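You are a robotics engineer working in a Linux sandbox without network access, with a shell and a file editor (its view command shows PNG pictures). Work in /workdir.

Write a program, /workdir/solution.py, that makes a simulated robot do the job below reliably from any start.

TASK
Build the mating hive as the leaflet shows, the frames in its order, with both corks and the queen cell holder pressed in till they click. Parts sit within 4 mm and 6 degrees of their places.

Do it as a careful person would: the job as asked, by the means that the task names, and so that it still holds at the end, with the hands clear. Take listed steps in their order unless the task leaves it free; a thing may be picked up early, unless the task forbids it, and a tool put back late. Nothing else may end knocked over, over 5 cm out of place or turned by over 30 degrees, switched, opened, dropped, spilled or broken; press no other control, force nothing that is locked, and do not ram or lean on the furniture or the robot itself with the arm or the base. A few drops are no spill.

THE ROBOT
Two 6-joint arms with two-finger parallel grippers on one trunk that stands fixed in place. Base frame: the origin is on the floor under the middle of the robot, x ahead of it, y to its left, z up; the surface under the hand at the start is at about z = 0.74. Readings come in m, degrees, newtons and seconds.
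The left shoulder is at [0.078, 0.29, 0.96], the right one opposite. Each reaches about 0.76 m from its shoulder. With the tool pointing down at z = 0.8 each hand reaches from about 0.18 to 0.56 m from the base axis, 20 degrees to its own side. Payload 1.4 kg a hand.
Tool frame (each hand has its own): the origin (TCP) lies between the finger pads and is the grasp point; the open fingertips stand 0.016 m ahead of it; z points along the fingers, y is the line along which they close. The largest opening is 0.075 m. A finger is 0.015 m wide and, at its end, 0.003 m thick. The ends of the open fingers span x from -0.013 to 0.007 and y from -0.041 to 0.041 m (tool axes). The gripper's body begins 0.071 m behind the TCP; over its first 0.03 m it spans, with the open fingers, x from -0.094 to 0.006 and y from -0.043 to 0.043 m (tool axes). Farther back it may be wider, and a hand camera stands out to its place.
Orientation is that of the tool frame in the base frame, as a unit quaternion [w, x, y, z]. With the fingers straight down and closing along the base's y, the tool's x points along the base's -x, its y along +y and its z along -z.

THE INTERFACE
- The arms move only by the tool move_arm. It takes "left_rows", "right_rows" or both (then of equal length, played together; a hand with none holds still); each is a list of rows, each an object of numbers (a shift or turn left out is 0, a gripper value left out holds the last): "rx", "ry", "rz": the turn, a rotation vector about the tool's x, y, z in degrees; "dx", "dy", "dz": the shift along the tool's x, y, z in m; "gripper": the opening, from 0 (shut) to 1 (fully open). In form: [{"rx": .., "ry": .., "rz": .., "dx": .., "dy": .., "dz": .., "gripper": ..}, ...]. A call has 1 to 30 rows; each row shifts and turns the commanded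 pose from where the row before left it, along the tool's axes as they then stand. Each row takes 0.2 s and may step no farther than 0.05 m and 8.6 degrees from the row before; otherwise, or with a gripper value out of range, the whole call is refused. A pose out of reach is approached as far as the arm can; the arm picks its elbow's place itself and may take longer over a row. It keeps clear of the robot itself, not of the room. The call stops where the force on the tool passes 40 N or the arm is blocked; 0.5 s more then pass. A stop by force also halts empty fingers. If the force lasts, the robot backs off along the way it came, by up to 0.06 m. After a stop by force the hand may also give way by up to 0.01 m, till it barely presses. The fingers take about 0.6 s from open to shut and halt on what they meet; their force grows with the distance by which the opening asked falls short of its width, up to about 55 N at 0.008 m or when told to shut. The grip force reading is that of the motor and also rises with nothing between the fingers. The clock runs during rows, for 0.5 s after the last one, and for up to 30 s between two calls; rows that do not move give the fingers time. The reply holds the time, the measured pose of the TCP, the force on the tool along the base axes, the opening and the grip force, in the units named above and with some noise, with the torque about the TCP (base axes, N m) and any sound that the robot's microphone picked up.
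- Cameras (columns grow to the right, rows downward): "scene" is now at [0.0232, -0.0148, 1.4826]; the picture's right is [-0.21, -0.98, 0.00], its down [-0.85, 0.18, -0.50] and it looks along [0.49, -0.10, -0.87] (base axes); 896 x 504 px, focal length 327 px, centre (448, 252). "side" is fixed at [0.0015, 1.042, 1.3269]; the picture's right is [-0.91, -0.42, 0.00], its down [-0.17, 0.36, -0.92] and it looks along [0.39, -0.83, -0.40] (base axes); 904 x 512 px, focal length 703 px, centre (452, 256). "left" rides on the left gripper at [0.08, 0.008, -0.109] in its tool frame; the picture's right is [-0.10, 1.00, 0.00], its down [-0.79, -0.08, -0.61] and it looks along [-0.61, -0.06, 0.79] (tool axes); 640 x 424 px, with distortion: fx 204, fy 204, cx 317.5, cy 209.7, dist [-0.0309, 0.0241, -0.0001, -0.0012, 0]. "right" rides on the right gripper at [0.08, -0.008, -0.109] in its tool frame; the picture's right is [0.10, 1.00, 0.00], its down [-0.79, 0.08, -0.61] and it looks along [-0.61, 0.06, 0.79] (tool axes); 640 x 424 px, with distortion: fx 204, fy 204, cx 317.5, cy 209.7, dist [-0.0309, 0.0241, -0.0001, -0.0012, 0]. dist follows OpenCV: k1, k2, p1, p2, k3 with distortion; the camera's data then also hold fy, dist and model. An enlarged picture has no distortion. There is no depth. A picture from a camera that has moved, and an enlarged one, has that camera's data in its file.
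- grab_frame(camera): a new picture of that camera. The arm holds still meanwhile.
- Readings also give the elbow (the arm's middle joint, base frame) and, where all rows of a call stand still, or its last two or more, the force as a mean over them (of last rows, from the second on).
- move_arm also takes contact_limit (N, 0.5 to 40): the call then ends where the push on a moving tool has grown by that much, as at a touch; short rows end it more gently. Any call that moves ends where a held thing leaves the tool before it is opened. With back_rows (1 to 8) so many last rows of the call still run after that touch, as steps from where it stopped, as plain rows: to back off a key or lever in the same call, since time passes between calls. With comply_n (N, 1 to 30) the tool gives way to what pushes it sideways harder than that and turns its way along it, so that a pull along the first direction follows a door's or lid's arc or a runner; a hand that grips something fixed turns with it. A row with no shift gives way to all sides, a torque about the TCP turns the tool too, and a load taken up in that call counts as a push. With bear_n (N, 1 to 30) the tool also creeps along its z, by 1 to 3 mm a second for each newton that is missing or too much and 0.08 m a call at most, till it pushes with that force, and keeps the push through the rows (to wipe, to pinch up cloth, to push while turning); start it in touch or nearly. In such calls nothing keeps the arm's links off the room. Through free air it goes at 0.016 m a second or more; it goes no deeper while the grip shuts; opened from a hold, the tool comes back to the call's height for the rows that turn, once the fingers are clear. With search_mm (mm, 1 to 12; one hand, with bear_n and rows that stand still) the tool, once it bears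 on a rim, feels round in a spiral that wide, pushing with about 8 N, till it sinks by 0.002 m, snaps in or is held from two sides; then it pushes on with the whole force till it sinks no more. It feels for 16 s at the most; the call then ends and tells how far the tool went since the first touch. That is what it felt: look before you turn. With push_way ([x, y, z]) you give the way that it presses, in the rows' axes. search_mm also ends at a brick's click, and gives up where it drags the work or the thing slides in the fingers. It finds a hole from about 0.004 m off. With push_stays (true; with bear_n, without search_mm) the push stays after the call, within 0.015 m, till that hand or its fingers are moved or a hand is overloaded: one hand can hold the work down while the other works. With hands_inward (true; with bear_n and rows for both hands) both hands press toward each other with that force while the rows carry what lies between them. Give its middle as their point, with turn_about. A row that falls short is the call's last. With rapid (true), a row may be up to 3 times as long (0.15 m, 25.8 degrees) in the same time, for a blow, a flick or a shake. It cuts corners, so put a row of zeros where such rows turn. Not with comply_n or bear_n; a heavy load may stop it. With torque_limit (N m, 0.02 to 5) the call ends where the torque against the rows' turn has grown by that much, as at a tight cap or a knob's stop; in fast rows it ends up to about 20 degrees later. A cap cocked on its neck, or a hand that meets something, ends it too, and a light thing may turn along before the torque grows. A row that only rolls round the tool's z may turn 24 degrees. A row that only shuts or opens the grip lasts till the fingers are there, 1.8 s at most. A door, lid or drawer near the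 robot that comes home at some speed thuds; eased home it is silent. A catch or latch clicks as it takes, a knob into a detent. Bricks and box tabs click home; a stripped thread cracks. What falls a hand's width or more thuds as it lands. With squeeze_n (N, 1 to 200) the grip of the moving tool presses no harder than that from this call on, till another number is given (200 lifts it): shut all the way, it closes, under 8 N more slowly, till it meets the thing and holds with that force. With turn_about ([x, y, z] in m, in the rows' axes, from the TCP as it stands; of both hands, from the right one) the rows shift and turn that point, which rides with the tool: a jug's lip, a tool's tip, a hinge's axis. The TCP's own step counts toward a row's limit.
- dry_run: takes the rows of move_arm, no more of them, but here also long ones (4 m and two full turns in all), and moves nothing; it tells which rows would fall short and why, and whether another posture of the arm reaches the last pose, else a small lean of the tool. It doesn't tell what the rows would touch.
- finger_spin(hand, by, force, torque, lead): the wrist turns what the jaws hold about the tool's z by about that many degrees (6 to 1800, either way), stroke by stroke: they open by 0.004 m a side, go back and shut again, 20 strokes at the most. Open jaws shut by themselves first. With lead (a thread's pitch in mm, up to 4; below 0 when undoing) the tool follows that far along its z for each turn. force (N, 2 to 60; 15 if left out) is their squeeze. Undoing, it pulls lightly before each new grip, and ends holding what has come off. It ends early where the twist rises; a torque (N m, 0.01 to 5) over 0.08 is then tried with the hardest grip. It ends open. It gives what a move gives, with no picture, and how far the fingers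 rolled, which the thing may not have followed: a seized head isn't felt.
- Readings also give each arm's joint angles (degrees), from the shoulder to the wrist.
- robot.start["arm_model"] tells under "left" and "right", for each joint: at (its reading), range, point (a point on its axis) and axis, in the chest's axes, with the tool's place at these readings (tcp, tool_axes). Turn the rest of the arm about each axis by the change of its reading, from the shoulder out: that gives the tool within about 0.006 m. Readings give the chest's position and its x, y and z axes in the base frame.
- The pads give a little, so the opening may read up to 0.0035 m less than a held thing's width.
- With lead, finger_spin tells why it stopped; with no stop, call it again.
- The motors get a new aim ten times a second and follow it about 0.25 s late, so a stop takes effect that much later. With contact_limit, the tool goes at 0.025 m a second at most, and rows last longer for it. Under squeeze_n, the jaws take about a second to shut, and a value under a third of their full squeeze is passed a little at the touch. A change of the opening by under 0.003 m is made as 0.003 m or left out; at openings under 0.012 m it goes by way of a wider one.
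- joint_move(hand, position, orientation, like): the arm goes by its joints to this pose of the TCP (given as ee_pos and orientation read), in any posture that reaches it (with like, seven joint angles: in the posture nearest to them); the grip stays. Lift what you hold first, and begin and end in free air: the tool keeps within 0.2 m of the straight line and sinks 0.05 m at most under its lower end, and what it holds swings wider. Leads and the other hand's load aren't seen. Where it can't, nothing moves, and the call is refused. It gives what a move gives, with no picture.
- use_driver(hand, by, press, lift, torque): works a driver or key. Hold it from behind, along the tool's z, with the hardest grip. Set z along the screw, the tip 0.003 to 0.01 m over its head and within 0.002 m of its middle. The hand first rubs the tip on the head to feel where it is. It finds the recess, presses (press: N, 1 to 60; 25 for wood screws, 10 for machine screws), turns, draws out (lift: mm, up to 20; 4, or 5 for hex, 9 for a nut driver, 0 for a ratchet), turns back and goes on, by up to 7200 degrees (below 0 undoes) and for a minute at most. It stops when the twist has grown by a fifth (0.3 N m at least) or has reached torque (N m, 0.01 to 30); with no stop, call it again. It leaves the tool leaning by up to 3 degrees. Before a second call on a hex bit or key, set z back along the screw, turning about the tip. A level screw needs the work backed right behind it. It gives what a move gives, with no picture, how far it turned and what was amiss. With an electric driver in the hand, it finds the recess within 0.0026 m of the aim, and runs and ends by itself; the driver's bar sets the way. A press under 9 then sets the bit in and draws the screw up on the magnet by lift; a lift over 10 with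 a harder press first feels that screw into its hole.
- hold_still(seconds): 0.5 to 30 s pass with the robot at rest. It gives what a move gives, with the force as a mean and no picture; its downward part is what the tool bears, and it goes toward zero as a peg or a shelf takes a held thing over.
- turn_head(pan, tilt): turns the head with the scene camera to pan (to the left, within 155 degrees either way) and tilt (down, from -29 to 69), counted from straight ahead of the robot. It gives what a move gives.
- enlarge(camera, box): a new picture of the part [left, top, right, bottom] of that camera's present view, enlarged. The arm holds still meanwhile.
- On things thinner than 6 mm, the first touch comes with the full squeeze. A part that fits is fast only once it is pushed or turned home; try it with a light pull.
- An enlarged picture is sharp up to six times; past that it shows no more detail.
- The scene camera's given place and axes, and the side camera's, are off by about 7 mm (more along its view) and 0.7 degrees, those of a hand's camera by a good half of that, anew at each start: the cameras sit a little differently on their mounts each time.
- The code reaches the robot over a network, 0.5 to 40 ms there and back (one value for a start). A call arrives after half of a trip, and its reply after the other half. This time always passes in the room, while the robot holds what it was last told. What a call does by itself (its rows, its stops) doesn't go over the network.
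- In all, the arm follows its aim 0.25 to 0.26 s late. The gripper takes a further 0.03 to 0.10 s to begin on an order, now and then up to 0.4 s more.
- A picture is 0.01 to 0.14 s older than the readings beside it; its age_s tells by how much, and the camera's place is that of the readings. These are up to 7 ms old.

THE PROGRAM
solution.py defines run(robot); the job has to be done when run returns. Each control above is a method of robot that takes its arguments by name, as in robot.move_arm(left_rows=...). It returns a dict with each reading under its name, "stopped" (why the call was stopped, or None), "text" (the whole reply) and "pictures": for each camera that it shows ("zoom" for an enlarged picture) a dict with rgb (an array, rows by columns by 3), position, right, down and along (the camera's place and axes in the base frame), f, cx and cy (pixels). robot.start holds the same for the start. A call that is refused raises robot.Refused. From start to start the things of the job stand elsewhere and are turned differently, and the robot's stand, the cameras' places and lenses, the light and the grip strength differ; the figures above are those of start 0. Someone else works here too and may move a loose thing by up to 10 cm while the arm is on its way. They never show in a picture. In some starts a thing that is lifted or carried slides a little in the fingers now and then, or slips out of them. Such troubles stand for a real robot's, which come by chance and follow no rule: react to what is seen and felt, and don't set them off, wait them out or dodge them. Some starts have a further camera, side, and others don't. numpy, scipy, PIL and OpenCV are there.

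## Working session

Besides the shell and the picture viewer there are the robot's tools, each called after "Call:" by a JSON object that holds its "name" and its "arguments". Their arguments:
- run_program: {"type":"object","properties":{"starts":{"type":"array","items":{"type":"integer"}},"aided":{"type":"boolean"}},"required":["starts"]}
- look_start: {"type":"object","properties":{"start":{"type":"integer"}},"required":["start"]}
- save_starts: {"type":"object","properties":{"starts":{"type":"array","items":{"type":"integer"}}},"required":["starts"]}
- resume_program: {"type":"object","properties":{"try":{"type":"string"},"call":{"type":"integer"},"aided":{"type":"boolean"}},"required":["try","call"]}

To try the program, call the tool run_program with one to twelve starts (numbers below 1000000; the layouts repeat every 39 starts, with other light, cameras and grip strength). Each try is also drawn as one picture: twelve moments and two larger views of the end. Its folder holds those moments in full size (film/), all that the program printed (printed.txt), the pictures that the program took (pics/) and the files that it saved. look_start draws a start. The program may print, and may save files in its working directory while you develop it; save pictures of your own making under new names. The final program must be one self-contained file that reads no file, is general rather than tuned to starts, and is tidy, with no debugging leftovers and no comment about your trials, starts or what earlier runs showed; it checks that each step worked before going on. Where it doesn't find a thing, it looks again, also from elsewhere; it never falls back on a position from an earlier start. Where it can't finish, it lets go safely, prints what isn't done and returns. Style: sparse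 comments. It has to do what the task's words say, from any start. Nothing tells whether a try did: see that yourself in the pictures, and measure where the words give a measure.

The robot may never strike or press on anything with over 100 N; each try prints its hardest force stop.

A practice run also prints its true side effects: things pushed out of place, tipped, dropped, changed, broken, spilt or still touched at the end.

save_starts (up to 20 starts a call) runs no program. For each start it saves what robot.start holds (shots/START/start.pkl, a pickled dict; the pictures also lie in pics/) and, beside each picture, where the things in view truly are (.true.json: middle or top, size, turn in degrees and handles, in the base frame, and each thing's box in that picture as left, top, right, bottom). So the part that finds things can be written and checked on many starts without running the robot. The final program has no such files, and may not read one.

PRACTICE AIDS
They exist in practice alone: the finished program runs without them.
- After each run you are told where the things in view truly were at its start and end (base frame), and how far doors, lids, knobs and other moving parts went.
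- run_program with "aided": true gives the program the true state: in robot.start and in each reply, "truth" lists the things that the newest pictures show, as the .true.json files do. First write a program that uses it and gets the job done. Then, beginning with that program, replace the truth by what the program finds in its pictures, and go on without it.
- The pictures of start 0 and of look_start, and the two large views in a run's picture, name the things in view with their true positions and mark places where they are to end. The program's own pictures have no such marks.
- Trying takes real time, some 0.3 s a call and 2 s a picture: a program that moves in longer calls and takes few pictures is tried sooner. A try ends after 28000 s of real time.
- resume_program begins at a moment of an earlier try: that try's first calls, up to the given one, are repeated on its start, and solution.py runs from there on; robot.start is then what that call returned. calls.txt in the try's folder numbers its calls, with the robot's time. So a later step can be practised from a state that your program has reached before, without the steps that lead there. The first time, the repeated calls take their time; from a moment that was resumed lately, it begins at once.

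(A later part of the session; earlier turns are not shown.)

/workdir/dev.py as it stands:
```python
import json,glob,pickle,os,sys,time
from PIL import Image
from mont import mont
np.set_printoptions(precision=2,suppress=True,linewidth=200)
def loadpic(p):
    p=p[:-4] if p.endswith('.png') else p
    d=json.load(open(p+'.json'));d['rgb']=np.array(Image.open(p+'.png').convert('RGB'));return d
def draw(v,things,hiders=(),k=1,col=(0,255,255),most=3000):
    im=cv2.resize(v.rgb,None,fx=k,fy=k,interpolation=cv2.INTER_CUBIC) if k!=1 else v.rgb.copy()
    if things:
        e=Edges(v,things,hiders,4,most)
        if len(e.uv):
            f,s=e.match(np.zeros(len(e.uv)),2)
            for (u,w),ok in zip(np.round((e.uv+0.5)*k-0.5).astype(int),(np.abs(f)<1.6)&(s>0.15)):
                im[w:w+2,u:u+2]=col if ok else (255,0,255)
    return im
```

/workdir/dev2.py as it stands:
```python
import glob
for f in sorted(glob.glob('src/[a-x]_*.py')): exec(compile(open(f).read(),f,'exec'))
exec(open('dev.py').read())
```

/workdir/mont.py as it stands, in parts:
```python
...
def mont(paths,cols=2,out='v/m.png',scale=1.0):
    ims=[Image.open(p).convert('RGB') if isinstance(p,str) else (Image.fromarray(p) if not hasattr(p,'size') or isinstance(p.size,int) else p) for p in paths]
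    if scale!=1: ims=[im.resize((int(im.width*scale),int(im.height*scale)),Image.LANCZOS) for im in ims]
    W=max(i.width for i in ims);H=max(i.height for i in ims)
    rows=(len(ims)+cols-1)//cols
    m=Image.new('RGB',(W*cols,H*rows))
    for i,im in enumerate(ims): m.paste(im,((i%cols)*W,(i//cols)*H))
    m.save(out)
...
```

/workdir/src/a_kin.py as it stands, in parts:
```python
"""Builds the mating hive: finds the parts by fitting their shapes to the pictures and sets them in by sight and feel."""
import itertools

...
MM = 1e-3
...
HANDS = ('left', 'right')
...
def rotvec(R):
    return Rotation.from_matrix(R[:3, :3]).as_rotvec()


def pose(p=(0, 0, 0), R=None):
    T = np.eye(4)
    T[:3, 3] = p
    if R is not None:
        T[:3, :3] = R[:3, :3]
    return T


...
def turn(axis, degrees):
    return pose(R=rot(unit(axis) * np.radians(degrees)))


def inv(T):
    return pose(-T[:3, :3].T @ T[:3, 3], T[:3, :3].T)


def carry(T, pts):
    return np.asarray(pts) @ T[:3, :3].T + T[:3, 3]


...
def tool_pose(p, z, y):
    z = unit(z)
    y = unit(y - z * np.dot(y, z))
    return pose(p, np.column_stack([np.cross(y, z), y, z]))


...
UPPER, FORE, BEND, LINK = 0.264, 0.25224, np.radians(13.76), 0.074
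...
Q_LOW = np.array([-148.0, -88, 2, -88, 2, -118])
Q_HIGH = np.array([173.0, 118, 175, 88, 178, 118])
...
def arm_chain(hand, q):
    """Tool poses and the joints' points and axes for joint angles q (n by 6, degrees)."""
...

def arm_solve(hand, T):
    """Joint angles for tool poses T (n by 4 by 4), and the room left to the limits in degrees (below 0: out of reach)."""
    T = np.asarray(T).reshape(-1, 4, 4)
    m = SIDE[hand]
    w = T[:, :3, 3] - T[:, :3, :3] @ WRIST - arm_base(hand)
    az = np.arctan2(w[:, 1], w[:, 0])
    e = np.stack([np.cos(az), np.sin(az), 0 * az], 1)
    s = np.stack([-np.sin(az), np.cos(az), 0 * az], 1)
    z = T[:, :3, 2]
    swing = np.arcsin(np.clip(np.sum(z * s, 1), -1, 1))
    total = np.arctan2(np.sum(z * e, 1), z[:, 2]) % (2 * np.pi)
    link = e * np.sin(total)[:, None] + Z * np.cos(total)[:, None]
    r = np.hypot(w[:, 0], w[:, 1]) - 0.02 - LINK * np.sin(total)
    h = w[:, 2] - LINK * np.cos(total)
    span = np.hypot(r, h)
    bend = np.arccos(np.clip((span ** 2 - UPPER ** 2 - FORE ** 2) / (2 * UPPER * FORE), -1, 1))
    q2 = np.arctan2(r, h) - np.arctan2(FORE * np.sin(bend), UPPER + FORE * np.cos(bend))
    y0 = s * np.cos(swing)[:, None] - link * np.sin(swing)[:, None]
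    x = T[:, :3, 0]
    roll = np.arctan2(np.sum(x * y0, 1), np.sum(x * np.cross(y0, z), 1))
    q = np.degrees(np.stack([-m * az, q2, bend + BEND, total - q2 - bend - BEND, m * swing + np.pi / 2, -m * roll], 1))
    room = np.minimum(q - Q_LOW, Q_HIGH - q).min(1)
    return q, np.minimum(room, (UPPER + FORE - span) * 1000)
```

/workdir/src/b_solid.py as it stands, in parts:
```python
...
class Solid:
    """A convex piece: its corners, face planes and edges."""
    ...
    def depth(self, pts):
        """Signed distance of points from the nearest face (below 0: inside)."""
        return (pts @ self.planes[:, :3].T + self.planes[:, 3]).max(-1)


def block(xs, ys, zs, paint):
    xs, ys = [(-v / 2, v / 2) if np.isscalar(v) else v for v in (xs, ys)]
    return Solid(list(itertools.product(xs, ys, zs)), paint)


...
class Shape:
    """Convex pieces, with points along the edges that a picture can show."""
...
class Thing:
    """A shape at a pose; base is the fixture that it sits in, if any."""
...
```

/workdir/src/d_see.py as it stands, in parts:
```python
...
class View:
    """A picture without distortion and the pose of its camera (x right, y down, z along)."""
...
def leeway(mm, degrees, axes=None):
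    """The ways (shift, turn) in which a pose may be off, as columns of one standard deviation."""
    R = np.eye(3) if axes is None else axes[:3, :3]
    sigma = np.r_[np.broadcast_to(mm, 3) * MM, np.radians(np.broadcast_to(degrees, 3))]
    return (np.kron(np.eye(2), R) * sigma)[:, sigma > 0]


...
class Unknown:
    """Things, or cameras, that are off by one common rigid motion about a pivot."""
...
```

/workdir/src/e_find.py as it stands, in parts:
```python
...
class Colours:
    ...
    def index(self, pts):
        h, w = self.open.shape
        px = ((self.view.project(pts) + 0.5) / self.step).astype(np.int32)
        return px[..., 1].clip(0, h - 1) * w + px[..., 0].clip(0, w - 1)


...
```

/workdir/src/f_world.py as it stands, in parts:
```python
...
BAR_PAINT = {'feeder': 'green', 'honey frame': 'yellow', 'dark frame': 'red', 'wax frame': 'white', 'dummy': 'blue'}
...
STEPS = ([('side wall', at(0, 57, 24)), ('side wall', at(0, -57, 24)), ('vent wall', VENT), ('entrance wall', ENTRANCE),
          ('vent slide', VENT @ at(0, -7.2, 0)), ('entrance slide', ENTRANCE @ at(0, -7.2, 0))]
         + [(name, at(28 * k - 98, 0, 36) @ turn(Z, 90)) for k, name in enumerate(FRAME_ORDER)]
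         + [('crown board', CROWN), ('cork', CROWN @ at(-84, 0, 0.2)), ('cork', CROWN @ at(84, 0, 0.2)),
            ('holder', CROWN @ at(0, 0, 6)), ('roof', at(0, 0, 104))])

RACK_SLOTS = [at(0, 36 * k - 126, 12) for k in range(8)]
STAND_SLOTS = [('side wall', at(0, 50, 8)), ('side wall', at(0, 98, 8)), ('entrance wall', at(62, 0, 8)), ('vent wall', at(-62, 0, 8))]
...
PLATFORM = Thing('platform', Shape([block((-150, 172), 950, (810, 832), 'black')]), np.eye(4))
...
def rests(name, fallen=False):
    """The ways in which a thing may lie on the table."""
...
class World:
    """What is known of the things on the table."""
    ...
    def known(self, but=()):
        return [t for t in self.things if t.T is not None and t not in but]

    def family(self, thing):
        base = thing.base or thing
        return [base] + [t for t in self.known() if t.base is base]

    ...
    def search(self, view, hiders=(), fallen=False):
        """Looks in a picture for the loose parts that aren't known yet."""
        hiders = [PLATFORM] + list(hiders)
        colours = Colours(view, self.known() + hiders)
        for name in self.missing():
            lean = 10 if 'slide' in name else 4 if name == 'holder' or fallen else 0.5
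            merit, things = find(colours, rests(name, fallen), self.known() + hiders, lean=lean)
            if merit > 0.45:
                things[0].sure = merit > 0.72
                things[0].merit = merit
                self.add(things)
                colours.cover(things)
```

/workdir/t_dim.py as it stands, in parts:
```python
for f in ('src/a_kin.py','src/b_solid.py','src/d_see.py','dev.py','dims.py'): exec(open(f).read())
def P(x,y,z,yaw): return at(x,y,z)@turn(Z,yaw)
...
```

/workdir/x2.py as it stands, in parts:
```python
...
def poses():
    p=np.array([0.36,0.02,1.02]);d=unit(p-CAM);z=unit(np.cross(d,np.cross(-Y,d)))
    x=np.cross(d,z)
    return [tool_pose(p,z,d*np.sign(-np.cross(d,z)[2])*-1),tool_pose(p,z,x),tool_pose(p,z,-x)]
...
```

```bash
cd /workdir && cat > src/g_hand.py <<'EOF'


# ---------------------------------------------------------------- the gripper and the room that it moves in

def blade(rings, s):
    """A finger, from rings of (z, x of its back, thickness)."""
    return Shape([Solid([(x, s * (y + 0.25), z) for z, back, thick in pair for x in (back, 6) for y in (0, thick)], 'black')
                  for pair in zip(rings, rings[1:])])


FINGER_FACE = {s: blade(((15.6, -5.7, 2.45), (0, -19.6, 5.3), (-11.5, -26.1, 7.4), (-30, -38.7, 15.2), (-50, -60, 23.5)), s) for s in BOTH}
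FINGER = {s: blade(((16, -6, 2.6), (-11.5, -33, 7.6), (-28, -51, 15), (-48, -93, 24), (-71, -95, 28)), s) for s in BOTH}
PALM = Shape([block((-95, 7), 90, (-101, -68), 'black'), peg(-44, 0, ((60, -166), (60, -101)), 'black')])
LENS = Shape([block((-15, 60), 24, (-136, -118), 'black'), block((60, 96), 44, (-142, -104), 'black')])


def gripper(T, width, fingers=FINGER):
    return [Thing('finger', fingers[s], T @ pose(Y * s * width / 2)) for s in BOTH] + [Thing('palm', PALM, T)]


def dots(shape, least, growth):
    """Points on a shape's surface, the farther from the origin the sparser, and their spacing."""
    rng = np.random.default_rng(0)
    pts = [shape.corners, shape.pts]
    for s in shape.hard:
        inner = np.sum(s.corners[rng.integers(len(s.corners), size=(3000, 3))] * rng.dirichlet(np.ones(3), 3000)[..., None], 1)
        pts.append(inner[s.depth(inner) > -1e-4])
    pts = np.vstack(pts)
    pace = least * MM + growth * np.linalg.norm(pts, axis=1)
    free, keep = np.ones(len(pts), bool), []
    while free.any():
        keep.append(free.argmax())
        free &= np.linalg.norm(pts - pts[keep[-1]], axis=1) > pace[keep[-1]]
    return pts[keep], pace[keep]


class Hull:
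    """Points on the gripper, which follow its opening."""

    def __init__(self, least, growth):
        finger, rest = dots(FINGER[1], least, growth), dots(Shape(PALM.hard + LENS.hard), least, growth)
        self.pts = np.vstack([finger[0], finger[0] * (1, -1, 1), rest[0]])
        self.size = np.concatenate([finger[1], finger[1], rest[1]])
        self.side = np.repeat([0.5, -0.5, 0], [len(finger[0]), len(finger[0]), len(rest[0])])

    def at(self, T, width):
        T = np.asarray(T)
        local = self.pts + (np.broadcast_to(width, len(T))[:, None] * self.side)[..., None] * Y
        return local @ T[:, :3, :3].transpose(0, 2, 1) + T[:, None, :3, 3]


FINE, COARSE = Hull(4, 0.14), Hull(7, 0.26)


def placed(Ts, pts):
    return pts @ Ts[:, :3, :3].transpose(0, 2, 1) + Ts[:, None, :3, 3]


def limbs(hand, q):
    """Middles of balls of 5 cm radius round the arm's links, from the foot to the wrist."""
    p = arm_chain(hand, q)[1]
    steps = [(1, 2, s) for s in np.linspace(0, 1, 6)] + [(2, 3, s) for s in np.linspace(0.2, 1, 5)] + [(3, 4, 0.9)]
    return np.stack([p[:, 0] - 0.05 * Z] + [p[:, a] * (1 - s) + p[:, b] * s for a, b, s in steps], 1)


def balls(hand, q, width):
    """The whole arm as balls: middles (n by k by 3) and radii."""
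    arm = limbs(hand, q)
    return np.hstack([arm, COARSE.at(arm_chain(hand, q)[0], width)]), np.r_[np.full(arm.shape[1], 0.05), 0.45 * COARSE.size]


def apart(a, ra, b, rb):
    """The least gap between two sets of balls, for each of n cases."""
    a, b = a.astype(np.float32), b.astype(np.float32)
    square = np.sum(a * a, -1)[..., None] + np.sum(b * b, -1)[..., None, :] - 2 * a @ np.swapaxes(b, -1, -2)
    return (np.sqrt(np.maximum(square, 0)) - np.add.outer(ra, rb).astype(np.float32)).min((-1, -2))


MAST = np.array([(-0.01, 0, z) for z in np.arange(0.85, 1.5, 0.05)]), np.full(13, 0.05)


class Room:
    """The height of what stands on the table, also grown by some margins, in a grid of millimetres."""

    LOW, CELLS = np.array([0.1, -0.95]), np.array([850, 1550])
    MARGINS = (1, 4, 10, 22, 46)
    GRADES = ((0, 1), (1, 2), (2, 2), (3, 3))

    def __init__(self, things):
        height = np.full(self.CELLS, 0, np.uint16)
        for thing in things:
            for solid in thing.shape.hard:
                corners = carry(thing.T, solid.corners)
                (a, b), (c, d) = self.cell(corners.min(0)), self.cell(corners.max(0)) + 1
                n = solid.planes[:, :3] @ thing.T[:3, :3].T
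                x, y = (np.arange(a, c) * MM + self.LOW[0])[:, None], np.arange(b, d) * MM + self.LOW[1]
                top, bottom = np.full((c - a, d - b), corners[:, 2].max()), np.full((c - a, d - b), -1.0)
                for (nx, ny, nz), e in zip(n, solid.planes[:, 3] - n @ thing.T[:3, 3]):
                    z = -(nx * x + ny * y + e) / (nz if abs(nz) > 1e-6 else 1e-6)
                    top, bottom = (np.minimum(top, z), bottom) if nz > -1e-6 else (top, np.maximum(bottom, z))
                height[a:c, b:d] = np.maximum(height[a:c, b:d], np.where(top >= bottom, (top - TABLE_Z).clip(0) * 1e4, 0))
        self.maps = np.array([cv2.dilate(height, np.ones((2 * round(0.85 * r) + 1,) * 2)) + 10 * r for r in self.MARGINS])

    def cell(self, p):
        return ((p[..., :2] - self.LOW) / MM + 0.5).astype(np.int32).clip(0, self.CELLS - 1)

    def over(self, pts, margin):
        """Whether all points of each set are clear, by the margin with that index."""
        c = self.cell(pts)
        return np.all((pts[..., 2] - TABLE_Z) * 1e4 > self.maps[margin, c[..., 0], c[..., 1]], -1)

    def clear(self, hand, q, width, grade, load=None):
        """Whether the arm, and points that it carries, are clear of the things and the robot at joint angles q."""
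        T, arm = arm_chain(hand, q)[0], limbs(hand, q)
        grades = np.array(self.GRADES)[np.broadcast_to(grade, len(T))]
        good = self.over(FINE.at(T, width), grades[:, (FINE.pts[:, 2] < -0.008).astype(int)]) & self.over(arm[:, 5:], 4)
        if load is not None:
            good &= self.over(placed(T, load), grades[:, :1])
        i = np.flatnonzero(good)
        hull = COARSE.at(T[i], np.broadcast_to(width, len(T))[i])
        if load is not None:
            hull = np.hstack([hull, placed(T[i], load)])
        size = np.full(hull.shape[1], 0.012)
        good[i] = ((apart(hull, size, arm[i, :8], np.full(8, 0.05)) > 0) & (apart(hull, size, *MAST) > 0.01)
                   & (apart(arm[i, 4:], np.full(9, 0.05), *MAST) > 0))
        return good
EOF
cat > t_log.py <<'EOF'
exec(open('dev2.py').read())
print(len(FINE.pts),len(COARSE.pts))
log,T0,p0=pickle.load(open('runs/009_start0/log.pkl','rb'));h='right'
MOUNT=inv(T0)@View(p0).T
WS=pickle.load(open('worlds.pkl','rb'))
th=[Thing(n,SHAPES[n],T) for n,T,b,s in WS[0] if n!='leaflet']
hive=[t for t in th if t.name=='hive']
v=View(log[0][5]);g=gripper(log[0][2],0.075,FINGER_FACE)[:2];v.T=log[0][2]@MOUNT
u=Unknown([v],v.T[:3,3],leeway(2.8,0.3));print(fit([v],g,[],[u]).values(),u.ways@u.x*[1e3,1e3,1e3,57,57,57]);EYE=inv(log[0][2])@v.T
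im0=draw(v,g)
E=np.eye(4);q0=None
for i,(tag,cmd,rd,qr,F,p) in enumerate(log):
    qc,qq=arm_solve(h,[cmd,rd])[0]
    if p is None: print(tag,qq-qc);break
    v=View(p);v.T=rd@E@EYE;g=gripper(rd@E,0.075)
    u=Unknown([v]+g,v.T[:3,3],leeway(12,2.5) if i==0 else leeway(3,0.7));sh=fit([v],th if i==0 else hive,g,[u],400)
    if i==0: u=Unknown([v]+g,v.T[:3,3],leeway(3,.7));sh=fit([v],hive,g,[u],800);im1=draw(v,th,g)
    Tt=v.T@inv(EYE);E=inv(rd)@Tt;qt=arm_solve(h,Tt)[0][0]
    if q0 is None: q0=qc;d0=qt-qq;E0=E;print(d0)
    print('%6s'%tag,'%5.2f'%(qc-q0)[0],'read-cmd',qq-qc,(rd[:3,3]-cmd[:3,3])*1e3,'true-read',qt-qq-d0,(Tt-rd@E0)[:3,3]*1e3,'%.2f'%sh[hive[0]][0])
mont([im0,im1])
EOF
python3 t_log.py
```

```text
297 91
dict_values([(np.float64(0.9999999907407409), 108), (np.float64(0.9920634841899724), 126)]) [ 3.47 -0.09  1.44 -0.4   0.02  0.03]
[ 1.68  1.65 -2.42  2.12  2.92  1.38]
    go  0.00 read-cmd [-0.16 -0.48  0.18  0.3  -0.14  0.11] [-1.5 -1.4  2.4] true-read [0. 0. 0. 0. 0. 0.] [ 0. -0.  0.] 0.88
 sweep  0.25 read-cmd [-0.24 -0.15 -0.23  0.54 -0.31 -0.12] [-0.81 -1.54  1.82] true-read [-0.19 -0.05  0.18 -0.16 -0.02 -0.05] [ 0.41 -1.44 -0.45] 0.85
 sweep  0.50 read-cmd [-0.14  0.18 -0.7   0.85 -0.43 -0.29] [-0.62 -0.37  1.43] true-read [-0.17 -0.14  0.35 -0.29  0.   -0.14] [ 0.23 -1.44 -0.47] 0.87
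 sweep  0.75 read-cmd [-0.02  0.45 -1.11  1.17 -0.22 -0.16] [-0.42  0.2   1.34] true-read [-0.18 -0.19  0.48 -0.38 -0.06 -0.12] [ 0.01 -1.36 -0.7 ] 0.86
 sweep  1.00 read-cmd [ 0.04 -0.04  0.08  0.17 -0.14 -0.21] [-1.21  0.17 -0.35] true-read [-0.19 -0.01  0.19 -0.16 -0.03 -0.25] [ 0.35 -1.52 -0.68] 0.84
 sweep  1.50 read-cmd [-0.13 -0.06  0.26  0.08 -0.43 -0.34] [-1.37 -0.59 -1.13] true-read [-0.18 -0.08  0.35 -0.31  0.01 -0.18] [ 0.34 -1.48 -0.79] 0.87
 sweep  2.00 read-cmd [-0.09  0.32 -0.23  0.47 -0.21 -0.36] [-0.9  -0.73 -1.83] true-read [-0.16 -0.04  0.31 -0.29 -0.02 -0.22] [ 0.29 -1.29 -0.77] 0.89
 sweep  1.75 read-cmd [ 0.03 -0.09  0.19  0.16 -0.01 -0.24] [-1.44 -0.51 -0.53] true-read [-0.03 -0.11  0.41 -0.37  0.01 -0.1 ] [-0.09 -0.33 -0.7 ] 0.87
 sweep  1.50 read-cmd [ 0.05 -0.24  0.08 -0.05  0.27 -0.01] [ 0.03 -0.39  1.57] true-read [ 0.13 -0.18  0.29 -0.23 -0.05 -0.15] [-0.76  1.07  0.26] 0.88
 sweep  1.25 read-cmd [-0.06 -0.25  0.   -0.05  0.23  0.19] [ 0.61 -0.86  2.06] true-read [ 0.12 -0.16  0.31 -0.28  0.03 -0.12] [-0.51  0.8   0.04] 0.88
 sweep  1.00 read-cmd [-0.07 -0.38  0.19 -0.27  0.06  0.17] [ 0.59 -0.43  2.25] true-read [ 0.16 -0.2   0.34 -0.26  0.11 -0.11] [-0.7   0.86  0.14] 0.89
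 sweep  0.75 read-cmd [ 0.02 -0.53  0.46 -0.5   0.04  0.22] [0.18 0.3  2.14] true-read [ 0.15 -0.17  0.27 -0.24  0.08 -0.12] [-0.48  0.92  0.22] 0.88
 sweep  0.50 read-cmd [ 0.05 -0.25  0.06 -0.27 -0.11  0.13] [0.58 1.13 1.83] true-read [ 0.15 -0.16  0.25 -0.21  0.08 -0.09] [-0.56  0.88  0.08] 0.85
 sweep  0.00 read-cmd [ 0.15 -0.1  -0.21  0.12  0.35  0.53] [0.3 0.7 1.9] true-read [ 0.16 -0.22  0.4  -0.34  0.09 -0.01] [-0.61  0.94 -0.11] 0.84
 sweep -0.50 read-cmd [ 0.12 -0.34  0.28 -0.22  0.24  0.66] [-0.25  0.68  1.36] true-read [ 0.07 -0.24  0.4  -0.35 -0.04 -0.17] [-0.4   0.53 -0.02] 0.86
 sweep -1.00 read-cmd [ 0.1   0.02  0.2  -0.06  0.15  0.48] [-0.66  0.57 -1.09] true-read [ 0.06 -0.09  0.24 -0.23 -0.02 -0.18] [-0.2   0.4  -0.55] 0.87
 sweep -0.75 read-cmd [-0.01  0.12 -0.18  0.09 -0.07  0.22] [ 0.29  0.42 -0.07] true-read [-0.05  0.03  0.   -0.05 -0.01 -0.15] [ 0.28 -0.41 -0.38] 0.86
 sweep -0.50 read-cmd [0.08 0.21 0.05 0.   0.01 0.  ] [-0.45  0.48 -1.94] true-read [-0.24  0.04  0.06 -0.07 -0.16 -0.14] [ 0.54 -1.48 -0.69] 0.87
 sweep -0.25 read-cmd [-0.1   0.45 -0.19  0.23 -0.34 -0.28] [-0.28 -0.16 -2.72] true-read [-0.21  0.02  0.1  -0.09 -0.07 -0.11] [ 0.44 -1.46 -0.75] 0.87
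 sweep  0.00 read-cmd [-0.11  0.13  0.25 -0.09 -0.05 -0.2 ] [-0.4 -1.1 -2.3] true-read [-0.15 -0.01  0.12 -0.09 -0.06 -0.22] [ 0.27 -1.15 -0.46] 0.86
 sweep  0.25 read-cmd [-0.13  0.4  -0.36  0.25 -0.26 -0.36] [ 0.49 -0.44 -1.48] true-read [-0.21 -0.1   0.3  -0.23 -0.03 -0.17] [ 0.23 -1.67 -0.69] 0.87
 sweep  0.50 read-cmd [-0.19  0.03 -0.03  0.37 -0.32 -0.24] [-1.12 -1.27 -0.47] true-read [-0.19 -0.1   0.39 -0.36 -0.07 -0.17] [ 0.37 -1.42 -0.92] 0.87
 sweep  1.00 read-cmd [-0.01  0.29 -0.22  0.45 -0.01 -0.14] [-0.91 -0.53 -1.55] true-read [-0.18 -0.09  0.32 -0.27 -0.1  -0.17] [ 0.2  -1.26 -0.62] 0.86
  step  0.55 read-cmd [-0.2  -0.08  0.13  0.25 -0.23 -0.48] [-1.09 -1.9  -0.48] true-read [ 0.12 -0.1   0.39 -0.33  0.   -0.14] [-0.93  1.17 -1.27] 0.89
dither  0.55 read-cmd [ 0.   -0.08  0.15  0.04 -0.08  0.03] [-0.79  0.   -0.28] true-read [-0.01 -0.14  0.39 -0.34  0.1  -0.14] [-0.46 -0.1  -0.92] 0.88
  step  0.43 read-cmd [ 0.01 -0.42  0.21 -0.35 -0.14  0.28] [0.5  0.91 2.36] true-read [ 0.03 -0.06  0.04 -0.08 -0.14 -0.05] [0.18 0.56 0.79] 0.91
dither  0.43 read-cmd [-0.12 -0.18  0.59 -0.38 -0.21 -0.13] [-0.7  -0.69 -1.44] true-read [-0.02  0.2  -0.22  0.19 -0.04 -0.11] [ 0.4  -0.2   0.08] 0.89
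  step  1.43 read-cmd [-0.13 -0.03  0.3   0.15 -0.31 -0.56] [-1.66 -1.22 -1.67] true-read [-0.13 -0.04  0.33 -0.27  0.02 -0.08] [ 0.24 -1.09 -0.93] 0.86
dither  1.43 read-cmd [-0.04 -0.1   0.19  0.11  0.07  0.01] [-0.96 -0.92 -0.37] true-read [-0.   -0.09  0.3  -0.27 -0.   -0.12] [-0.09  0.01 -0.37] 0.88
  step -0.80 read-cmd [-0.09 -0.12  0.09 -0.08  0.17 -0.33] [ 0.34 -1.45  0.63] true-read [ 0.02 -0.22  0.41 -0.35 -0.02 -0.15] [-0.54  0.47 -0.33] 0.87
dither -0.80 read-cmd [-0.15 -0.34  0.74 -0.28 -0.31 -0.36] [-1.56 -1.15 -1.17] true-read [ 0.05 -0.21  0.51 -0.46  0.04 -0.08] [-0.47  0.54 -0.95] 0.87
  step  0.46 read-cmd [ 0.17 -0.32  0.45 -0.25  0.04  0.02] [-1.12  0.87  0.27] true-read [-0.19  0.11 -0.05  0.03 -0.12 -0.18] [ 0.69 -1.48  0.01] 0.90
dither  0.46 read-cmd [ 0.01 -0.06  0.12 -0.08 -0.06 -0.11] [-0.22  0.07 -0.13] true-read [-0.    0.04 -0.03 -0.   -0.12 -0.07] [ 0.28 -0.02  0.42] 0.90
  step  0.75 read-cmd [-0.16  0.1  -0.27  0.01 -0.04  0.19] [ 1.35 -0.64  0.7 ] true-read [-0.09 -0.13  0.22 -0.25  0.14 -0.02] [ 0.42 -0.91  0.04] 0.90
dither  0.75 read-cmd [ 0.12 -0.03  0.19  0.11  0.1   0.12] [-1.35  0.26 -0.9 ] true-read [ 0.   -0.16  0.38 -0.36 -0.02 -0.18] [-0.09  0.02 -0.36] 0.87
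wait [ 0.11 -0.09  0.27  0.08  0.1   0.11]
```

View /workdir/v/m.png

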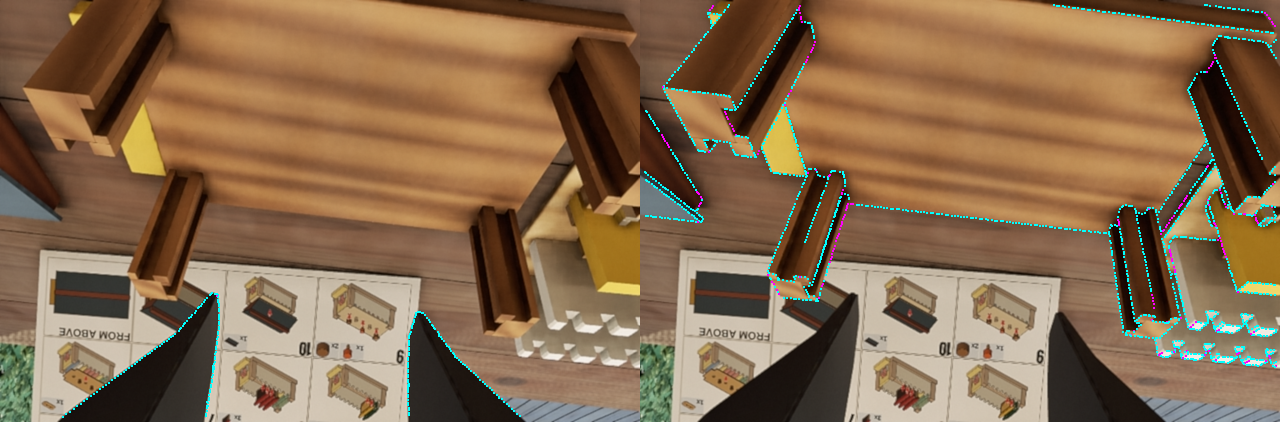

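```bash
cd /workdir
python3 - <<'EOF'
s=open('src/a_kin.py').read()
a=s.index('def arm_solve');b=s.index('    T = np.asarray(T).reshape(-1, 4, 4)')
s=s[:a]+'''def arm_solve(hand, T):
    """Joint angles for tool poses T (n by 4 by 4), and the reach that is left (mm)."""
'''+s[b:]
s=s.replace('''    room = np.minimum(q - Q_LOW, Q_HIGH - q).min(1)
    return q, np.minimum(room, (UPPER + FORE - span) * 1000)
''','''    return q, (UPPER + FORE - span) / MM


class Chain:
    """An arm's kinematics, with what pictures have shown of its errors: joint offsets, joint play, a shift and a drift."""

    SPREAD = np.repeat([2.2, 0.4, 0.008, 0.0015], [6, 6, 3, 3])
    FADES = np.repeat([False, True, False, True], [6, 6, 3, 3])

    def __init__(self, hand):
        self.hand = hand
        self.error, self.doubt = np.zeros(18), np.diag(self.SPREAD ** 2)

    @property
    def offset(self):
        return self.error[:6] + self.error[6:12]

    @property
    def shift(self):
        return self.error[12:15] + self.error[15:]

    def forward(self, q):
        """True tool poses and joint points for joint readings."""
        T, points, _ = arm_chain(self.hand, q + self.offset)
        T[:, :3, 3] += self.shift
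        return T, points + self.shift

    def solve(self, T):
        """Joint readings for true tool poses, and the room left to the limits (below 0: out of reach)."""
        q, spare = arm_solve(self.hand, pose(-self.shift) @ np.asarray(T))
        q = q - self.offset
        bend = np.radians(q[:, 2]) - BEND
        stretch = np.sign(bend) * (1 - np.cos(bend / 2)) * (UPPER + FORE) / MM
        return q, np.min([np.minimum(q - Q_LOW, Q_HIGH - q).min(1), spare + 2, stretch], 0)

    def effect(self, q):
        """How the errors shift and turn the tool."""
        T, points, axes = [a[0] for a in arm_chain(self.hand, q + self.offset)]
        J = np.radians(np.hstack([np.cross(axes, T[:3, 3] - points), axes]).T)
        return np.hstack([J, J, np.eye(6, 3), np.eye(6, 3)])

    def travel(self, degrees):
        keep = np.where(self.FADES, np.exp(-degrees / 60), 1)
        self.error = keep * self.error
        self.doubt = self.doubt * np.outer(keep, keep) + np.diag(self.SPREAD ** 2 * (1 - keep ** 2 + 0.04 * self.FADES))

    def ways(self, q):
        H = self.effect(q)
        return np.linalg.cholesky(H @ self.doubt @ H.T)

    def learn(self, q, T, doubt):
        """Takes in that the tool is truly at T, give or take doubt."""
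        H = self.effect(q)
        K = self.doubt @ H.T @ np.linalg.inv(H @ self.doubt @ H.T)
        for _ in range(3):
            now = self.forward(q)[0][0]
            self.error = self.error + K @ np.r_[T[:3, 3] - now[:3, 3], rotvec(T @ inv(now))]
        self.doubt = self.doubt - K @ H @ self.doubt + K @ doubt @ K.T
''')
open('src/a_kin.py','w').write(s)
s=open('src/g_hand.py').read()
s=s.replace('''def limbs(hand, q):
    """Middles of balls of 5 cm radius round the arm's links, from the foot to the wrist."""
    p = arm_chain(hand, q)[1]
''','''def limbs(p):
    """Middles of balls of 5 cm radius round the arm's links, from the foot to the wrist."""
''')
s=s.replace('''def balls(hand, q, width):
    """The whole arm as balls: middles (n by k by 3) and radii."""
    arm = limbs(hand, q)
    return np.hstack([arm, COARSE.at(arm_chain(hand, q)[0], width)]), np.r_[np.full(arm.shape[1], 0.05), 0.45 * COARSE.size]
''','''def balls(chain, q, width, load=np.zeros((0, 3))):
    """The whole arm and its load as balls: middles (n by k by 3) and radii."""
    T, points = chain.forward(q)
    return np.hstack([limbs(points), COARSE.at(T, width), placed(T, load)]), np.r_[np.full(13, 0.05), 0.45 * COARSE.size, np.full(len(load), 0.004)]
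''')
s=s.replace('''    def clear(self, hand, q, width, grade, load=None):''','''    def bare(self, pts):
        c = self.cell(pts)
        return np.all(self.maps[3, c[..., 0], c[..., 1]] == 10 * self.MARGINS[3], -1)

    def clear(self, chain, q, width, grade, load=None):''')
s=s.replace('''        T, arm = arm_chain(hand, q)[0], limbs(hand, q)
''','''        T, points = chain.forward(q)
        arm = limbs(points)
''')
open('src/g_hand.py','w').write(s)
EOF
cat > src/h_plan.py <<'EOF'


# ---------------------------------------------------------------- grips and plans

def round_spots(z, width):
    return [((0, 0, z), (np.cos(a), np.sin(a), 0), width, 8, 0) for a in np.arange(6) * np.pi / 6]


def frame_spots(body):
    return ([((x, 0, 75), Y, body if abs(x) < 45 else 15, 4.5, abs(x) / 40) for x in range(-42, 43, 14)]
            + [((56 * s, 0, 74), axis, width, 4.5, 2.5) for s in BOTH for axis, width in ((Y, 10), (Z, 12))])


def end_spots(*across):
    return ([((x, 0, 82), Y, 10, 7, abs(x) / 40) for x in (-32, -16, 0, 16, 32)]
            + [((37 * s, 0, z), Y, 10, 7, 1) for s in BOTH for z in (12, 50)] + [((0, -9, 18), X, 48, 8, 2)]
            + [((x * s, 0, z), X, width, 7, 2) for s in BOTH for x, z, width in across])


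SLIDE_SPOTS = ([((0, -11, 54), X, 13.8, 6, 0), ((0, -11, 54), Z, 16, 6, 0.3), ((0, 0, 31), Z, 62, 5, 1.5)]
               + [((0, 0, z), X, 36, 7, 0.8) for z in (12, 26, 40, 54)]
               + [((x, 0, z), Y, 3, 7, 0.3) for x, z in ((0, 9), (9, 12), (-9, 12), (10, 30), (-10, 30))])

# Where a part can be pinched: the point, the line of closing, the width, the room left beside each finger and a cost.
SPOTS = {
    'side wall': ([((28 * k, 0, 83), Y, 10, 7, abs(k) * 0.5) for k in range(-3, 4)]
                  + [((28 * k, 0, 86), X, 16.8, 3.2, 1.5 + abs(k) * 0.4) for k in range(-3, 4)]
                  + [((103 * s, 0, 50), Y, 10, 7, 2) for s in BOTH] + [((x, 0, 11), Y, 10, 7, 1) for x in (-50, 0, 50)]),
    'entrance wall': end_spots((30.25, 4, 34.5)), 'vent wall': end_spots((29.25, 27, 36.5)),
    'entrance slide': SLIDE_SPOTS, 'vent slide': SLIDE_SPOTS, 'feeder': frame_spots(20),
    **dict.fromkeys(('honey frame', 'dark frame', 'wax frame', 'dummy'), frame_spots(15)),
    'crown board': [((42 * s, 0, 22), (np.cos(a), np.sin(a), 0), 18, 8, 2 * np.sin(a) ** 2) for s in BOTH for a in np.arange(6) * np.pi / 6],
    'cork': round_spots(14, 24) + [((0, 0, 10.4), Z, 20.8, 8, 1)], 'holder': round_spots(8.5, 21.6),
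    'roof': [((x, 0, 62), Y, 20, 9, abs(x) / 30) for x in range(-60, 61, 20)],
}
WEIGHT = {'side wall': 1.0, 'entrance wall': 0.5, 'vent wall': 0.5, 'crown board': 0.9, 'roof': 2.0, **dict.fromkeys(BAR_PAINT, 0.4)}
STAND_OFF = 35


class Holds:
    """Ways to hold a part: tool poses in its frame, the widths, the openings that clear it, and costs."""

    def __init__(self, G, width, opening, cost):
        self.G, self.width, self.opening, self.cost = np.asarray(G), np.asarray(width), np.asarray(opening), np.asarray(cost, float)

    def __len__(self):
        return len(self.cost)

    def __getitem__(self, i):
        return Holds(self.G[i], self.width[i], self.opening[i], self.cost[i])

    def plus(self, cost):
        """Those that stay possible with an added cost, the cheapest first."""
        total = self.cost + cost
        return Holds(self.G, self.width, self.opening, total)[np.argsort(total)[:np.isfinite(total).sum()]]


@functools.cache
def grips(name):
    shape, rows = SHAPES[name], []
    for point, axis, width, room, cost in SPOTS[name]:
        first = tool_pose(np.array(point) * MM, -Z if axis[2] == 0 else Y, np.array(axis))
        for flip, angle, depth in itertools.product((0, 180), range(0, 360, 15), (4, 8.5, 12)):
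            rows.append((first @ turn(Y, angle) @ turn(Z, flip) @ at(0, 0, -depth), width * MM, (width + 2 * room) * MM, cost + (depth - 4) / 12))
    holds = Holds(*zip(*rows))
    pts = np.hstack([FINE.at(holds.G, holds.width + 3 * MM), FINE.at(holds.G, holds.opening), FINE.at(holds.G @ at(0, 0, -15), holds.opening)])
    near = np.all((pts > shape.low - MM) & (pts < shape.high + MM), -1)
    hit = np.zeros(near.shape, bool)
    hit[near] = np.min([s.depth(pts[near]) for s in shape.hard], 0) < 0.9 * MM
    return holds[~hit.any(1)]


@functools.cache
def outline(name):
    return dots(SHAPES[name], 12, 0)[0]


@functools.cache
def stations():
    """Poses in mid air at which a part may pass from hand to hand."""
    rng = np.random.default_rng(0)
    n = 3000
    S = np.tile(np.eye(4), (n, 1, 1))
    lean = Rotation.from_rotvec(rng.standard_normal((n, 3)) * rng.choice([0.15, 0.5, 2], (n, 1)))
    S[:, :3, :3] = (lean * Rotation.from_rotvec(np.outer(rng.uniform(0, 2 * np.pi, n), Z))).as_matrix()
    S[:, :3, 3] = rng.uniform((0.28, -0.12, 0.92), (0.48, 0.12, 1.08), (n, 3))
    return S


class Plan:
    """The next thing to do with a part: the hold to take on it, and then where to bring it."""

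    def __init__(self, cost=np.inf, chain=None, hold=None, kind=None, S=None, taker=None, take=None):
        self.cost, self.chain, self.hold, self.kind, self.S, self.taker, self.take = cost, chain, hold, kind, S, taker, take


def cheapest(plans):
    return min(plans, key=lambda p: p.cost, default=Plan())


class Planner:
    """Finds a way to bring a part to one of its places, directly, from hand to hand or by way of the table."""

    def __init__(self, chains, room, name, places, way_in):
        self.chains, self.room, self.name, self.places, self.way_in = chains, room, name, np.array(places), way_in

    def strain(self, chain, holds, S, way):
        """The joints along a way and at the stand-off, and the cost of reach and weight, for pairs of holds and poses."""
        T = S @ holds.G
        Ts = np.stack([T, T @ at(0, 0, -STAND_OFF / 2), T @ at(0, 0, -STAND_OFF)] + [pose(d) @ T for d in way], 1)
        q, room = chain.solve(Ts)
        q, room = q.reshape(len(T), -1, 6), room.reshape(len(T), -1).min(1)
        lever = (S[:, :3, :3] @ (SHAPES[self.name].centre - holds.G[:, :3, 3])[..., None])[..., 0]
        twist = np.abs(np.sum(np.cross(lever, Z) * T[:, :3, 1], 1)) * WEIGHT.get(self.name, 0)
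        cost = 0.25 * (16 - room).clip(0) ** 2 / 12 + twist / 0.03 + 1.2 * (1 + T[:, 2, 2])
        return q, np.where((room > 3) & (np.abs(q - q[:, :1]).max((1, 2)) < 60), cost, np.inf)

    def rate(self, chain, holds, poses, way):
        """The cost of each hold (rows) on the part at each pose (columns)."""
        i, j = np.indices((len(holds), len(poses))).reshape(2, -1)
        if not len(i):
            return np.full((len(holds), len(poses)), np.inf)
        q, cost = self.strain(chain, holds[i], poses[j], way)
        for grade, fine in ((0, np.inf), (1, 1.0)):
            left = np.flatnonzero(np.isfinite(cost))
            for k in range(q.shape[1]):
                good = self.room.clear(chain, q[left, k], (holds.opening if k < 3 else holds.width)[i[left]], grade)
                cost[left[~good]] += fine
                left = left[good]
        return cost.reshape(len(holds), -1)

    def direct(self, chain, holds):
        cost = holds.cost[:, None] + self.rate(chain, holds, self.places, self.way_in)
        if not len(holds):
            return Plan()
        i, j = np.unravel_index(cost.argmin(), cost.shape)
        return Plan(cost[i, j], chain, holds[i], 'place', self.places[j])

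    def hand_over(self, giver, gives, taker, takes, tries=6):
        if not len(gives) or not len(takes):
            return Plan()
        marks = np.array([(0, 0, 5), (-44, 0, -100), (75, 0, -120), (-50, 0, -50)]) * MM, np.array([7, 55, 28, 30]) * MM
        a, b = placed(gives.G, marks[0]), placed(takes.G, marks[0])
        i, j = np.nonzero(apart(a[:, None], marks[1], b[None], marks[1]) > 0)
        order = np.argsort(gives.cost[i] + takes.cost[j])[:3000]
        size, plans = np.tile(0.45 * COARSE.size, 2), []
        for some in np.array_split(order, len(order) // 100 + 1):
            a, b = [np.hstack([COARSE.at(h.G, h.opening), COARSE.at(h.G @ at(0, 0, -22), h.opening)]) for h in (gives[i[some]], takes[j[some]])]
            spare = apart(a, size, b, size) if len(some) else some
            for k, s in list(zip(some[spare > 2 * MM], spare[spare > 2 * MM]))[:8]:
                plans.append(self.meet(giver, gives[i[k]], taker, takes[j[k]]))
                plans[-1].cost += (8 - s / MM).clip(0) / 4
            if sum(np.isfinite(p.cost) for p in plans) >= tries or len(plans) > 60:
                break
        return cheapest(plans)

    def meet(self, giver, give, taker, take):
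        S = stations() @ pose(-SHAPES[self.name].centre)
        qs, cost = [], 4 + give.cost + take.cost + (1 - S[:, 2, 2]) * WEIGHT.get(self.name, 0)
        for chain, hold in ((giver, give), (taker, take)):
            q, c = self.strain(chain, hold[None], S, ())
            qs.append(q)
            cost = cost + 0.5 * c
        k = np.argsort(cost)[:30]
        k = k[np.isfinite(cost[k])]
        for chain, hold, q in zip((giver, taker), (give, take), qs):
            k = k[self.room.clear(chain, q[k, 0], hold.opening, 3, carry(inv(hold.G), outline(self.name)))]
            k = k[self.room.clear(chain, q[k, 2], hold.opening, 3)]
        if len(k):
            (a, ra), (b, rb) = balls(giver, qs[0][k, 0], give.opening), balls(taker, qs[1][k, 0], take.opening)
            k = k[np.minimum(apart(a[:, :13], ra[:13], b, rb), apart(a, ra, b[:, :13], rb[:13])) > 0.03]
        return Plan(cost[k[0]], giver, give, 'hand over', S[k[0]], taker, take) if len(k) else Plan()

    def by_table(self, starts, ends):
        rng = np.random.default_rng(0)
        rest = [group[0].T for group in rests(self.name)][:1]
        S = np.array([pose((*rng.uniform((0.24, -0.55), (0.52, 0.4)), TABLE_Z), turn(Z, rng.uniform(0, 360))) @ rest[0] for _ in range(1500)])
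        S = S[self.room.bare(placed(S, outline(self.name)))][:120]
        if not len(S):
            return Plan()
        up = [0.03 * Z]
        after = np.min([(h.cost[:40, None] + self.rate(c, h[:40], S, up)).min(0, initial=np.inf) for c, h in ends.items()], 0)
        plans = []
        for chain, holds in starts.items():
            if len(holds):
                cost = 5 + holds.cost[:40, None] + self.rate(chain, holds[:40], S, up) + after
                i, j = np.unravel_index(cost.argmin(), cost.shape)
                plans.append(Plan(cost[i, j], chain, holds[i], 'set down', S[j]))
        return cheapest(plans)

    def picks(self, T, way_out):
        every = grips(self.name)
        return {c: every.plus(self.rate(c, every, T[None], way_out)[:, 0]) for c in self.chains}

    def plan(self, starts):
        """The best plan that begins with one of these holds, listed by arm."""
        best = cheapest(self.direct(c, h[:150]) for c, h in starts.items())
        least = min((h.cost[0] for h in starts.values() if len(h)), default=np.inf)
        if best.cost <= least + 5:
            return best
        every = grips(self.name)
        ends = {c: every.plus(self.rate(c, every, self.places, self.way_in).min(1)) for c in self.chains}
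        other = dict(zip(self.chains, self.chains[::-1]))
        plans = [best]
        if self.name in ('crown board', 'roof', 'cork', 'holder'):
            plans.append(self.by_table(starts, ends))
        else:
            plans += [self.hand_over(c, h, other[c], ends[other[c]]) for c, h in starts.items()]
        if not np.isfinite(cheapest(plans).cost):
            for c, holds in starts.items():
                plans += self.there_and_back(c, holds, other[c], every, ends[c])
        return cheapest(plans)

    def there_and_back(self, chain, holds, helper, every, ends):
        plans = []
        order = np.argsort(every.cost + np.random.default_rng(0).uniform(0, 1.5, len(every)))
        for k in order[:60 if len(holds) and len(ends) else 0]:
            first = self.hand_over(chain, holds[:40], helper, every[[k]], 1)
            if np.isfinite(first.cost):
                first.cost += self.hand_over(helper, every[[k]], chain, ends[:60], 1).cost
                plans += [first] * int(np.isfinite(first.cost))
            if len(plans) > 3:
                break
        return plans
EOF
sed -i 's/^import itertools/import functools\nimport itertools/' src/a_kin.py
python3 - <<'EOF'
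s=open('/workdir/src/f_world.py').read()
s=s.replace("                things[0].merit = merit\n","")
s=s.replace('''RACK_SLOTS =''','''# How far above its place a part is clear of what guides it (mm), and the turns that leave it the same.
DEPTH = {'side wall': 104, 'vent wall': 104, 'entrance wall': 104, 'vent slide': 36, 'entrance slide': 36, 'crown board': 12,
         'cork': 6, 'holder': 23, 'roof': 24, **dict.fromkeys(BAR_PAINT, 80)}
TURNS = {'side wall': 2, 'crown board': 2, 'roof': 2, 'cork': 12, 'holder': 12, **dict.fromkeys(BAR_PAINT, 2)}


def alike(name, T):
    n = TURNS.get(name, 1)
    return [T @ turn(Z, 360 * k / n) for k in range(n)]


def way_in(name):
    return [Z * (DEPTH[name] + 8) * s * MM for s in ((0.5, 1) if DEPTH[name] > 30 else (1,))]


def way_out(thing):
    lift = 84 if thing.base and thing.base.name == 'rack' else 30
    return way_in(thing.name) if thing.base and thing.base.name == 'hive' else [Z * lift * MM]


RACK_SLOTS =''',1)
s=s.replace('''    def family(self''','''    def room(self, but=()):
        edge = min([-0.68] + [carry(t.T, t.shape.corners)[:, 1].min() for t in self.known()]) - 0.02
        return Room(self.known(but) + [PLATFORM, Thing('wall', WALL, pose(Y * edge))])

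    def family(self''',1)
s=s.replace('''
FLAT =''','''WALL = Shape([block((0, 1000), (-300, 0), (1700, 1701), 'black')])

FLAT =''',1)
open('/workdir/src/f_world.py','w').write(s)
EOF
cat > t_plan.py <<'EOF'
exec(open('dev2.py').read())
WS=pickle.load(open('worlds.pkl','rb'))
def mkworld(s):
    w=World();w.things=[Thing(n,SHAPES[n],T) for n,T,b,sure in WS[s]]
    for t,(n,T,b,sure) in zip(w.things,WS[s]): t.base=w[b] if b else None
    return w
def gs(h):
    G=h.G;p=carry(G,[0,0,0.008])*1e3
    return '(%d,%d,%d)%s'%(*np.round(p),'xyz'[np.abs(G[:3,1]).argmax()])
def desc(p):
    if not np.isfinite(p.cost): return 'NONE'
    T=p.S@p.hold.G
    return '%s%s %s %.1f'%(p.chain.hand[0].upper(),gs(p.hold),p.kind,p.cost)+(' t%d r%d'%(np.degrees(np.arccos(-T[2,2])),p.chain.solve(pose(way_in(name)[-1])@T)[1][0]) if p.kind=='place' else '')
if __name__=='__main__':
  for s in map(int,sys.argv[1].split(',')):
    w=mkworld(s);chains=[Chain(h) for h in HANDS];hive=w['hive'];print('== start',s,hive.T[:2,3])
    for name,P in STEPS:
        t0=time.time();cands=[t for t in w.things if t.name==name and t.base is not hive]
        if not cands: continue
        part=cands[0]
        if len(sys.argv)<3 or any(k in name for k in sys.argv[2].split(',')):
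          pl=Planner(chains,w.room([part]),name,alike(name,hive.T@P),way_in(name))
          st=pl.picks(part.T,way_out(part));out=[]
          for _ in range(4):
            p=pl.plan(st);out.append(desc(p))
            if p.kind=='hand over': st={p.taker:Holds([p.take.G],[p.take.width],[p.take.opening],[0])}
            elif p.kind=='set down': st=pl.picks(p.S,[0.03*Z])
            else: break
            if not np.isfinite(p.cost): break
          if out==['NONE']: out.append('picks %s ends %s'%([len(h) for h in st.values()],[np.isfinite(pl.rate(c,grips(name),pl.places,pl.way_in).min(1)).sum() for c in chains]))
          print('%-14s'%name,' > '.join(out),'%.1fs'%(time.time()-t0),flush=True)
        part.T=hive.T@P;part.base=hive
EOF
python3 t_plan.py 0,3
```

```text
== start 0 [ 0.54 -0.13]
side wall      NONE > picks [0, 0] ends [np.int64(0), np.int64(0)] 0.4s
side wall      NONE > picks [0, 0] ends [np.int64(12), np.int64(156)] 0.1s
vent wall      NONE > picks [127, 0] ends [np.int64(11), np.int64(14)] 0.7s
entrance wall  NONE > picks [119, 0] ends [np.int64(0), np.int64(25)] 0.3s
vent slide     R(0,-3,51)x hand over 8.0 > L(0,-14,56)x place 0.6 t59 r32 0.3s
entrance slide R(0,-3,52)x hand over 11.4 > L(-11,0,15)y hand over 5.4 > R(0,-11,54)x place 0.2 t14 r13 1.1s
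feeder         L(3,0,78)y place 3.6 t45 r29 0.2s
honey frame    NONE > picks [26, 0] ends [np.int64(0), np.int64(4)] 0.2s
dark frame     NONE > picks [26, 0] ends [np.int64(0), np.int64(10)] 0.2s
dark frame     NONE > picks [25, 1] ends [np.int64(0), np.int64(10)] 0.1s
dark frame     R(29,0,79)y place 3.8 t14 r14 0.0s
honey frame    R(-39,0,78)y place 4.3 t45 r65 0.0s
wax frame      NONE > picks [97, 0] ends [np.int64(0), np.int64(78)] 0.2s
dummy          R(18,0,76)y hand over 20.6 > L(-14,0,75)y hand over 8.0 > R(29,0,79)y place 1.5 t14 r20 0.4s
crown board    R(42,1,18)x place 0.1 t14 r22 0.6s
cork           R(2,-1,17)y place 2.0 t29 r38 0.1s
cork           R(1,-2,17)x place 2.4 t45 r68 0.0s
holder         L(0,0,9)y set down 7.6 > R(2,0,12)y place 2.2 t29 r17 0.4s
roof           R(0,0,62)y place 2.3 t29 r10 0.3s
== start 3 [ 0.45 -0.15]
side wall      R(0,0,83)y place 2.5 t45 r14 0.1s
side wall      L(0,0,83)y place 2.7 t45 r45 0.1s
vent wall      L(-2,0,79)y place 0.4 t30 r27 0.1s
entrance wall  R(31,0,78)y hand over 16.3 > L(-16,0,82)y hand over 8.1 > R(16,0,82)y place 1.3 t15 r24 0.9s
vent slide     NONE > picks [0, 0] ends [np.int64(2), np.int64(0)] 0.1s
entrance slide NONE > picks [0, 0] ends [np.int64(0), np.int64(9)] 0.1s
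feeder         L(2,0,78)y place 2.1 t30 r25 0.1s
honey frame    L(-15,0,79)y hand over 16.5 > R(24,0,75)y hand over 8.7 > L(-44,0,78)y place 1.8 t30 r23 0.3s
dark frame     L(-39,0,78)y place 6.6 t45 r11 0.1s
dark frame     R(-39,0,78)y place 5.6 t45 r68 0.0s
dark frame     R(1,0,79)y place 0.8 t15 r26 0.1s
honey frame    R(1,0,79)y place 0.8 t15 r27 0.1s
wax frame      NONE > picks [57, 0] ends [np.int64(0), np.int64(120)] 0.1s
dummy          NONE > picks [67, 0] ends [np.int64(0), np.int64(76)] 0.1s
crown board    R(42,-1,18)x place 0.1 t15 r33 0.1s
cork           NONE > picks [0, 0] ends [np.int64(48), np.int64(96)] 0.2s
cork           R(1,0,18)y place 1.7 t15 r26 0.1s
holder         NONE > picks [0, 0] ends [np.int64(36), np.int64(108)] 0.2s
roof           R(0,0,62)y place 0.8 t15 r16 0.1s
```

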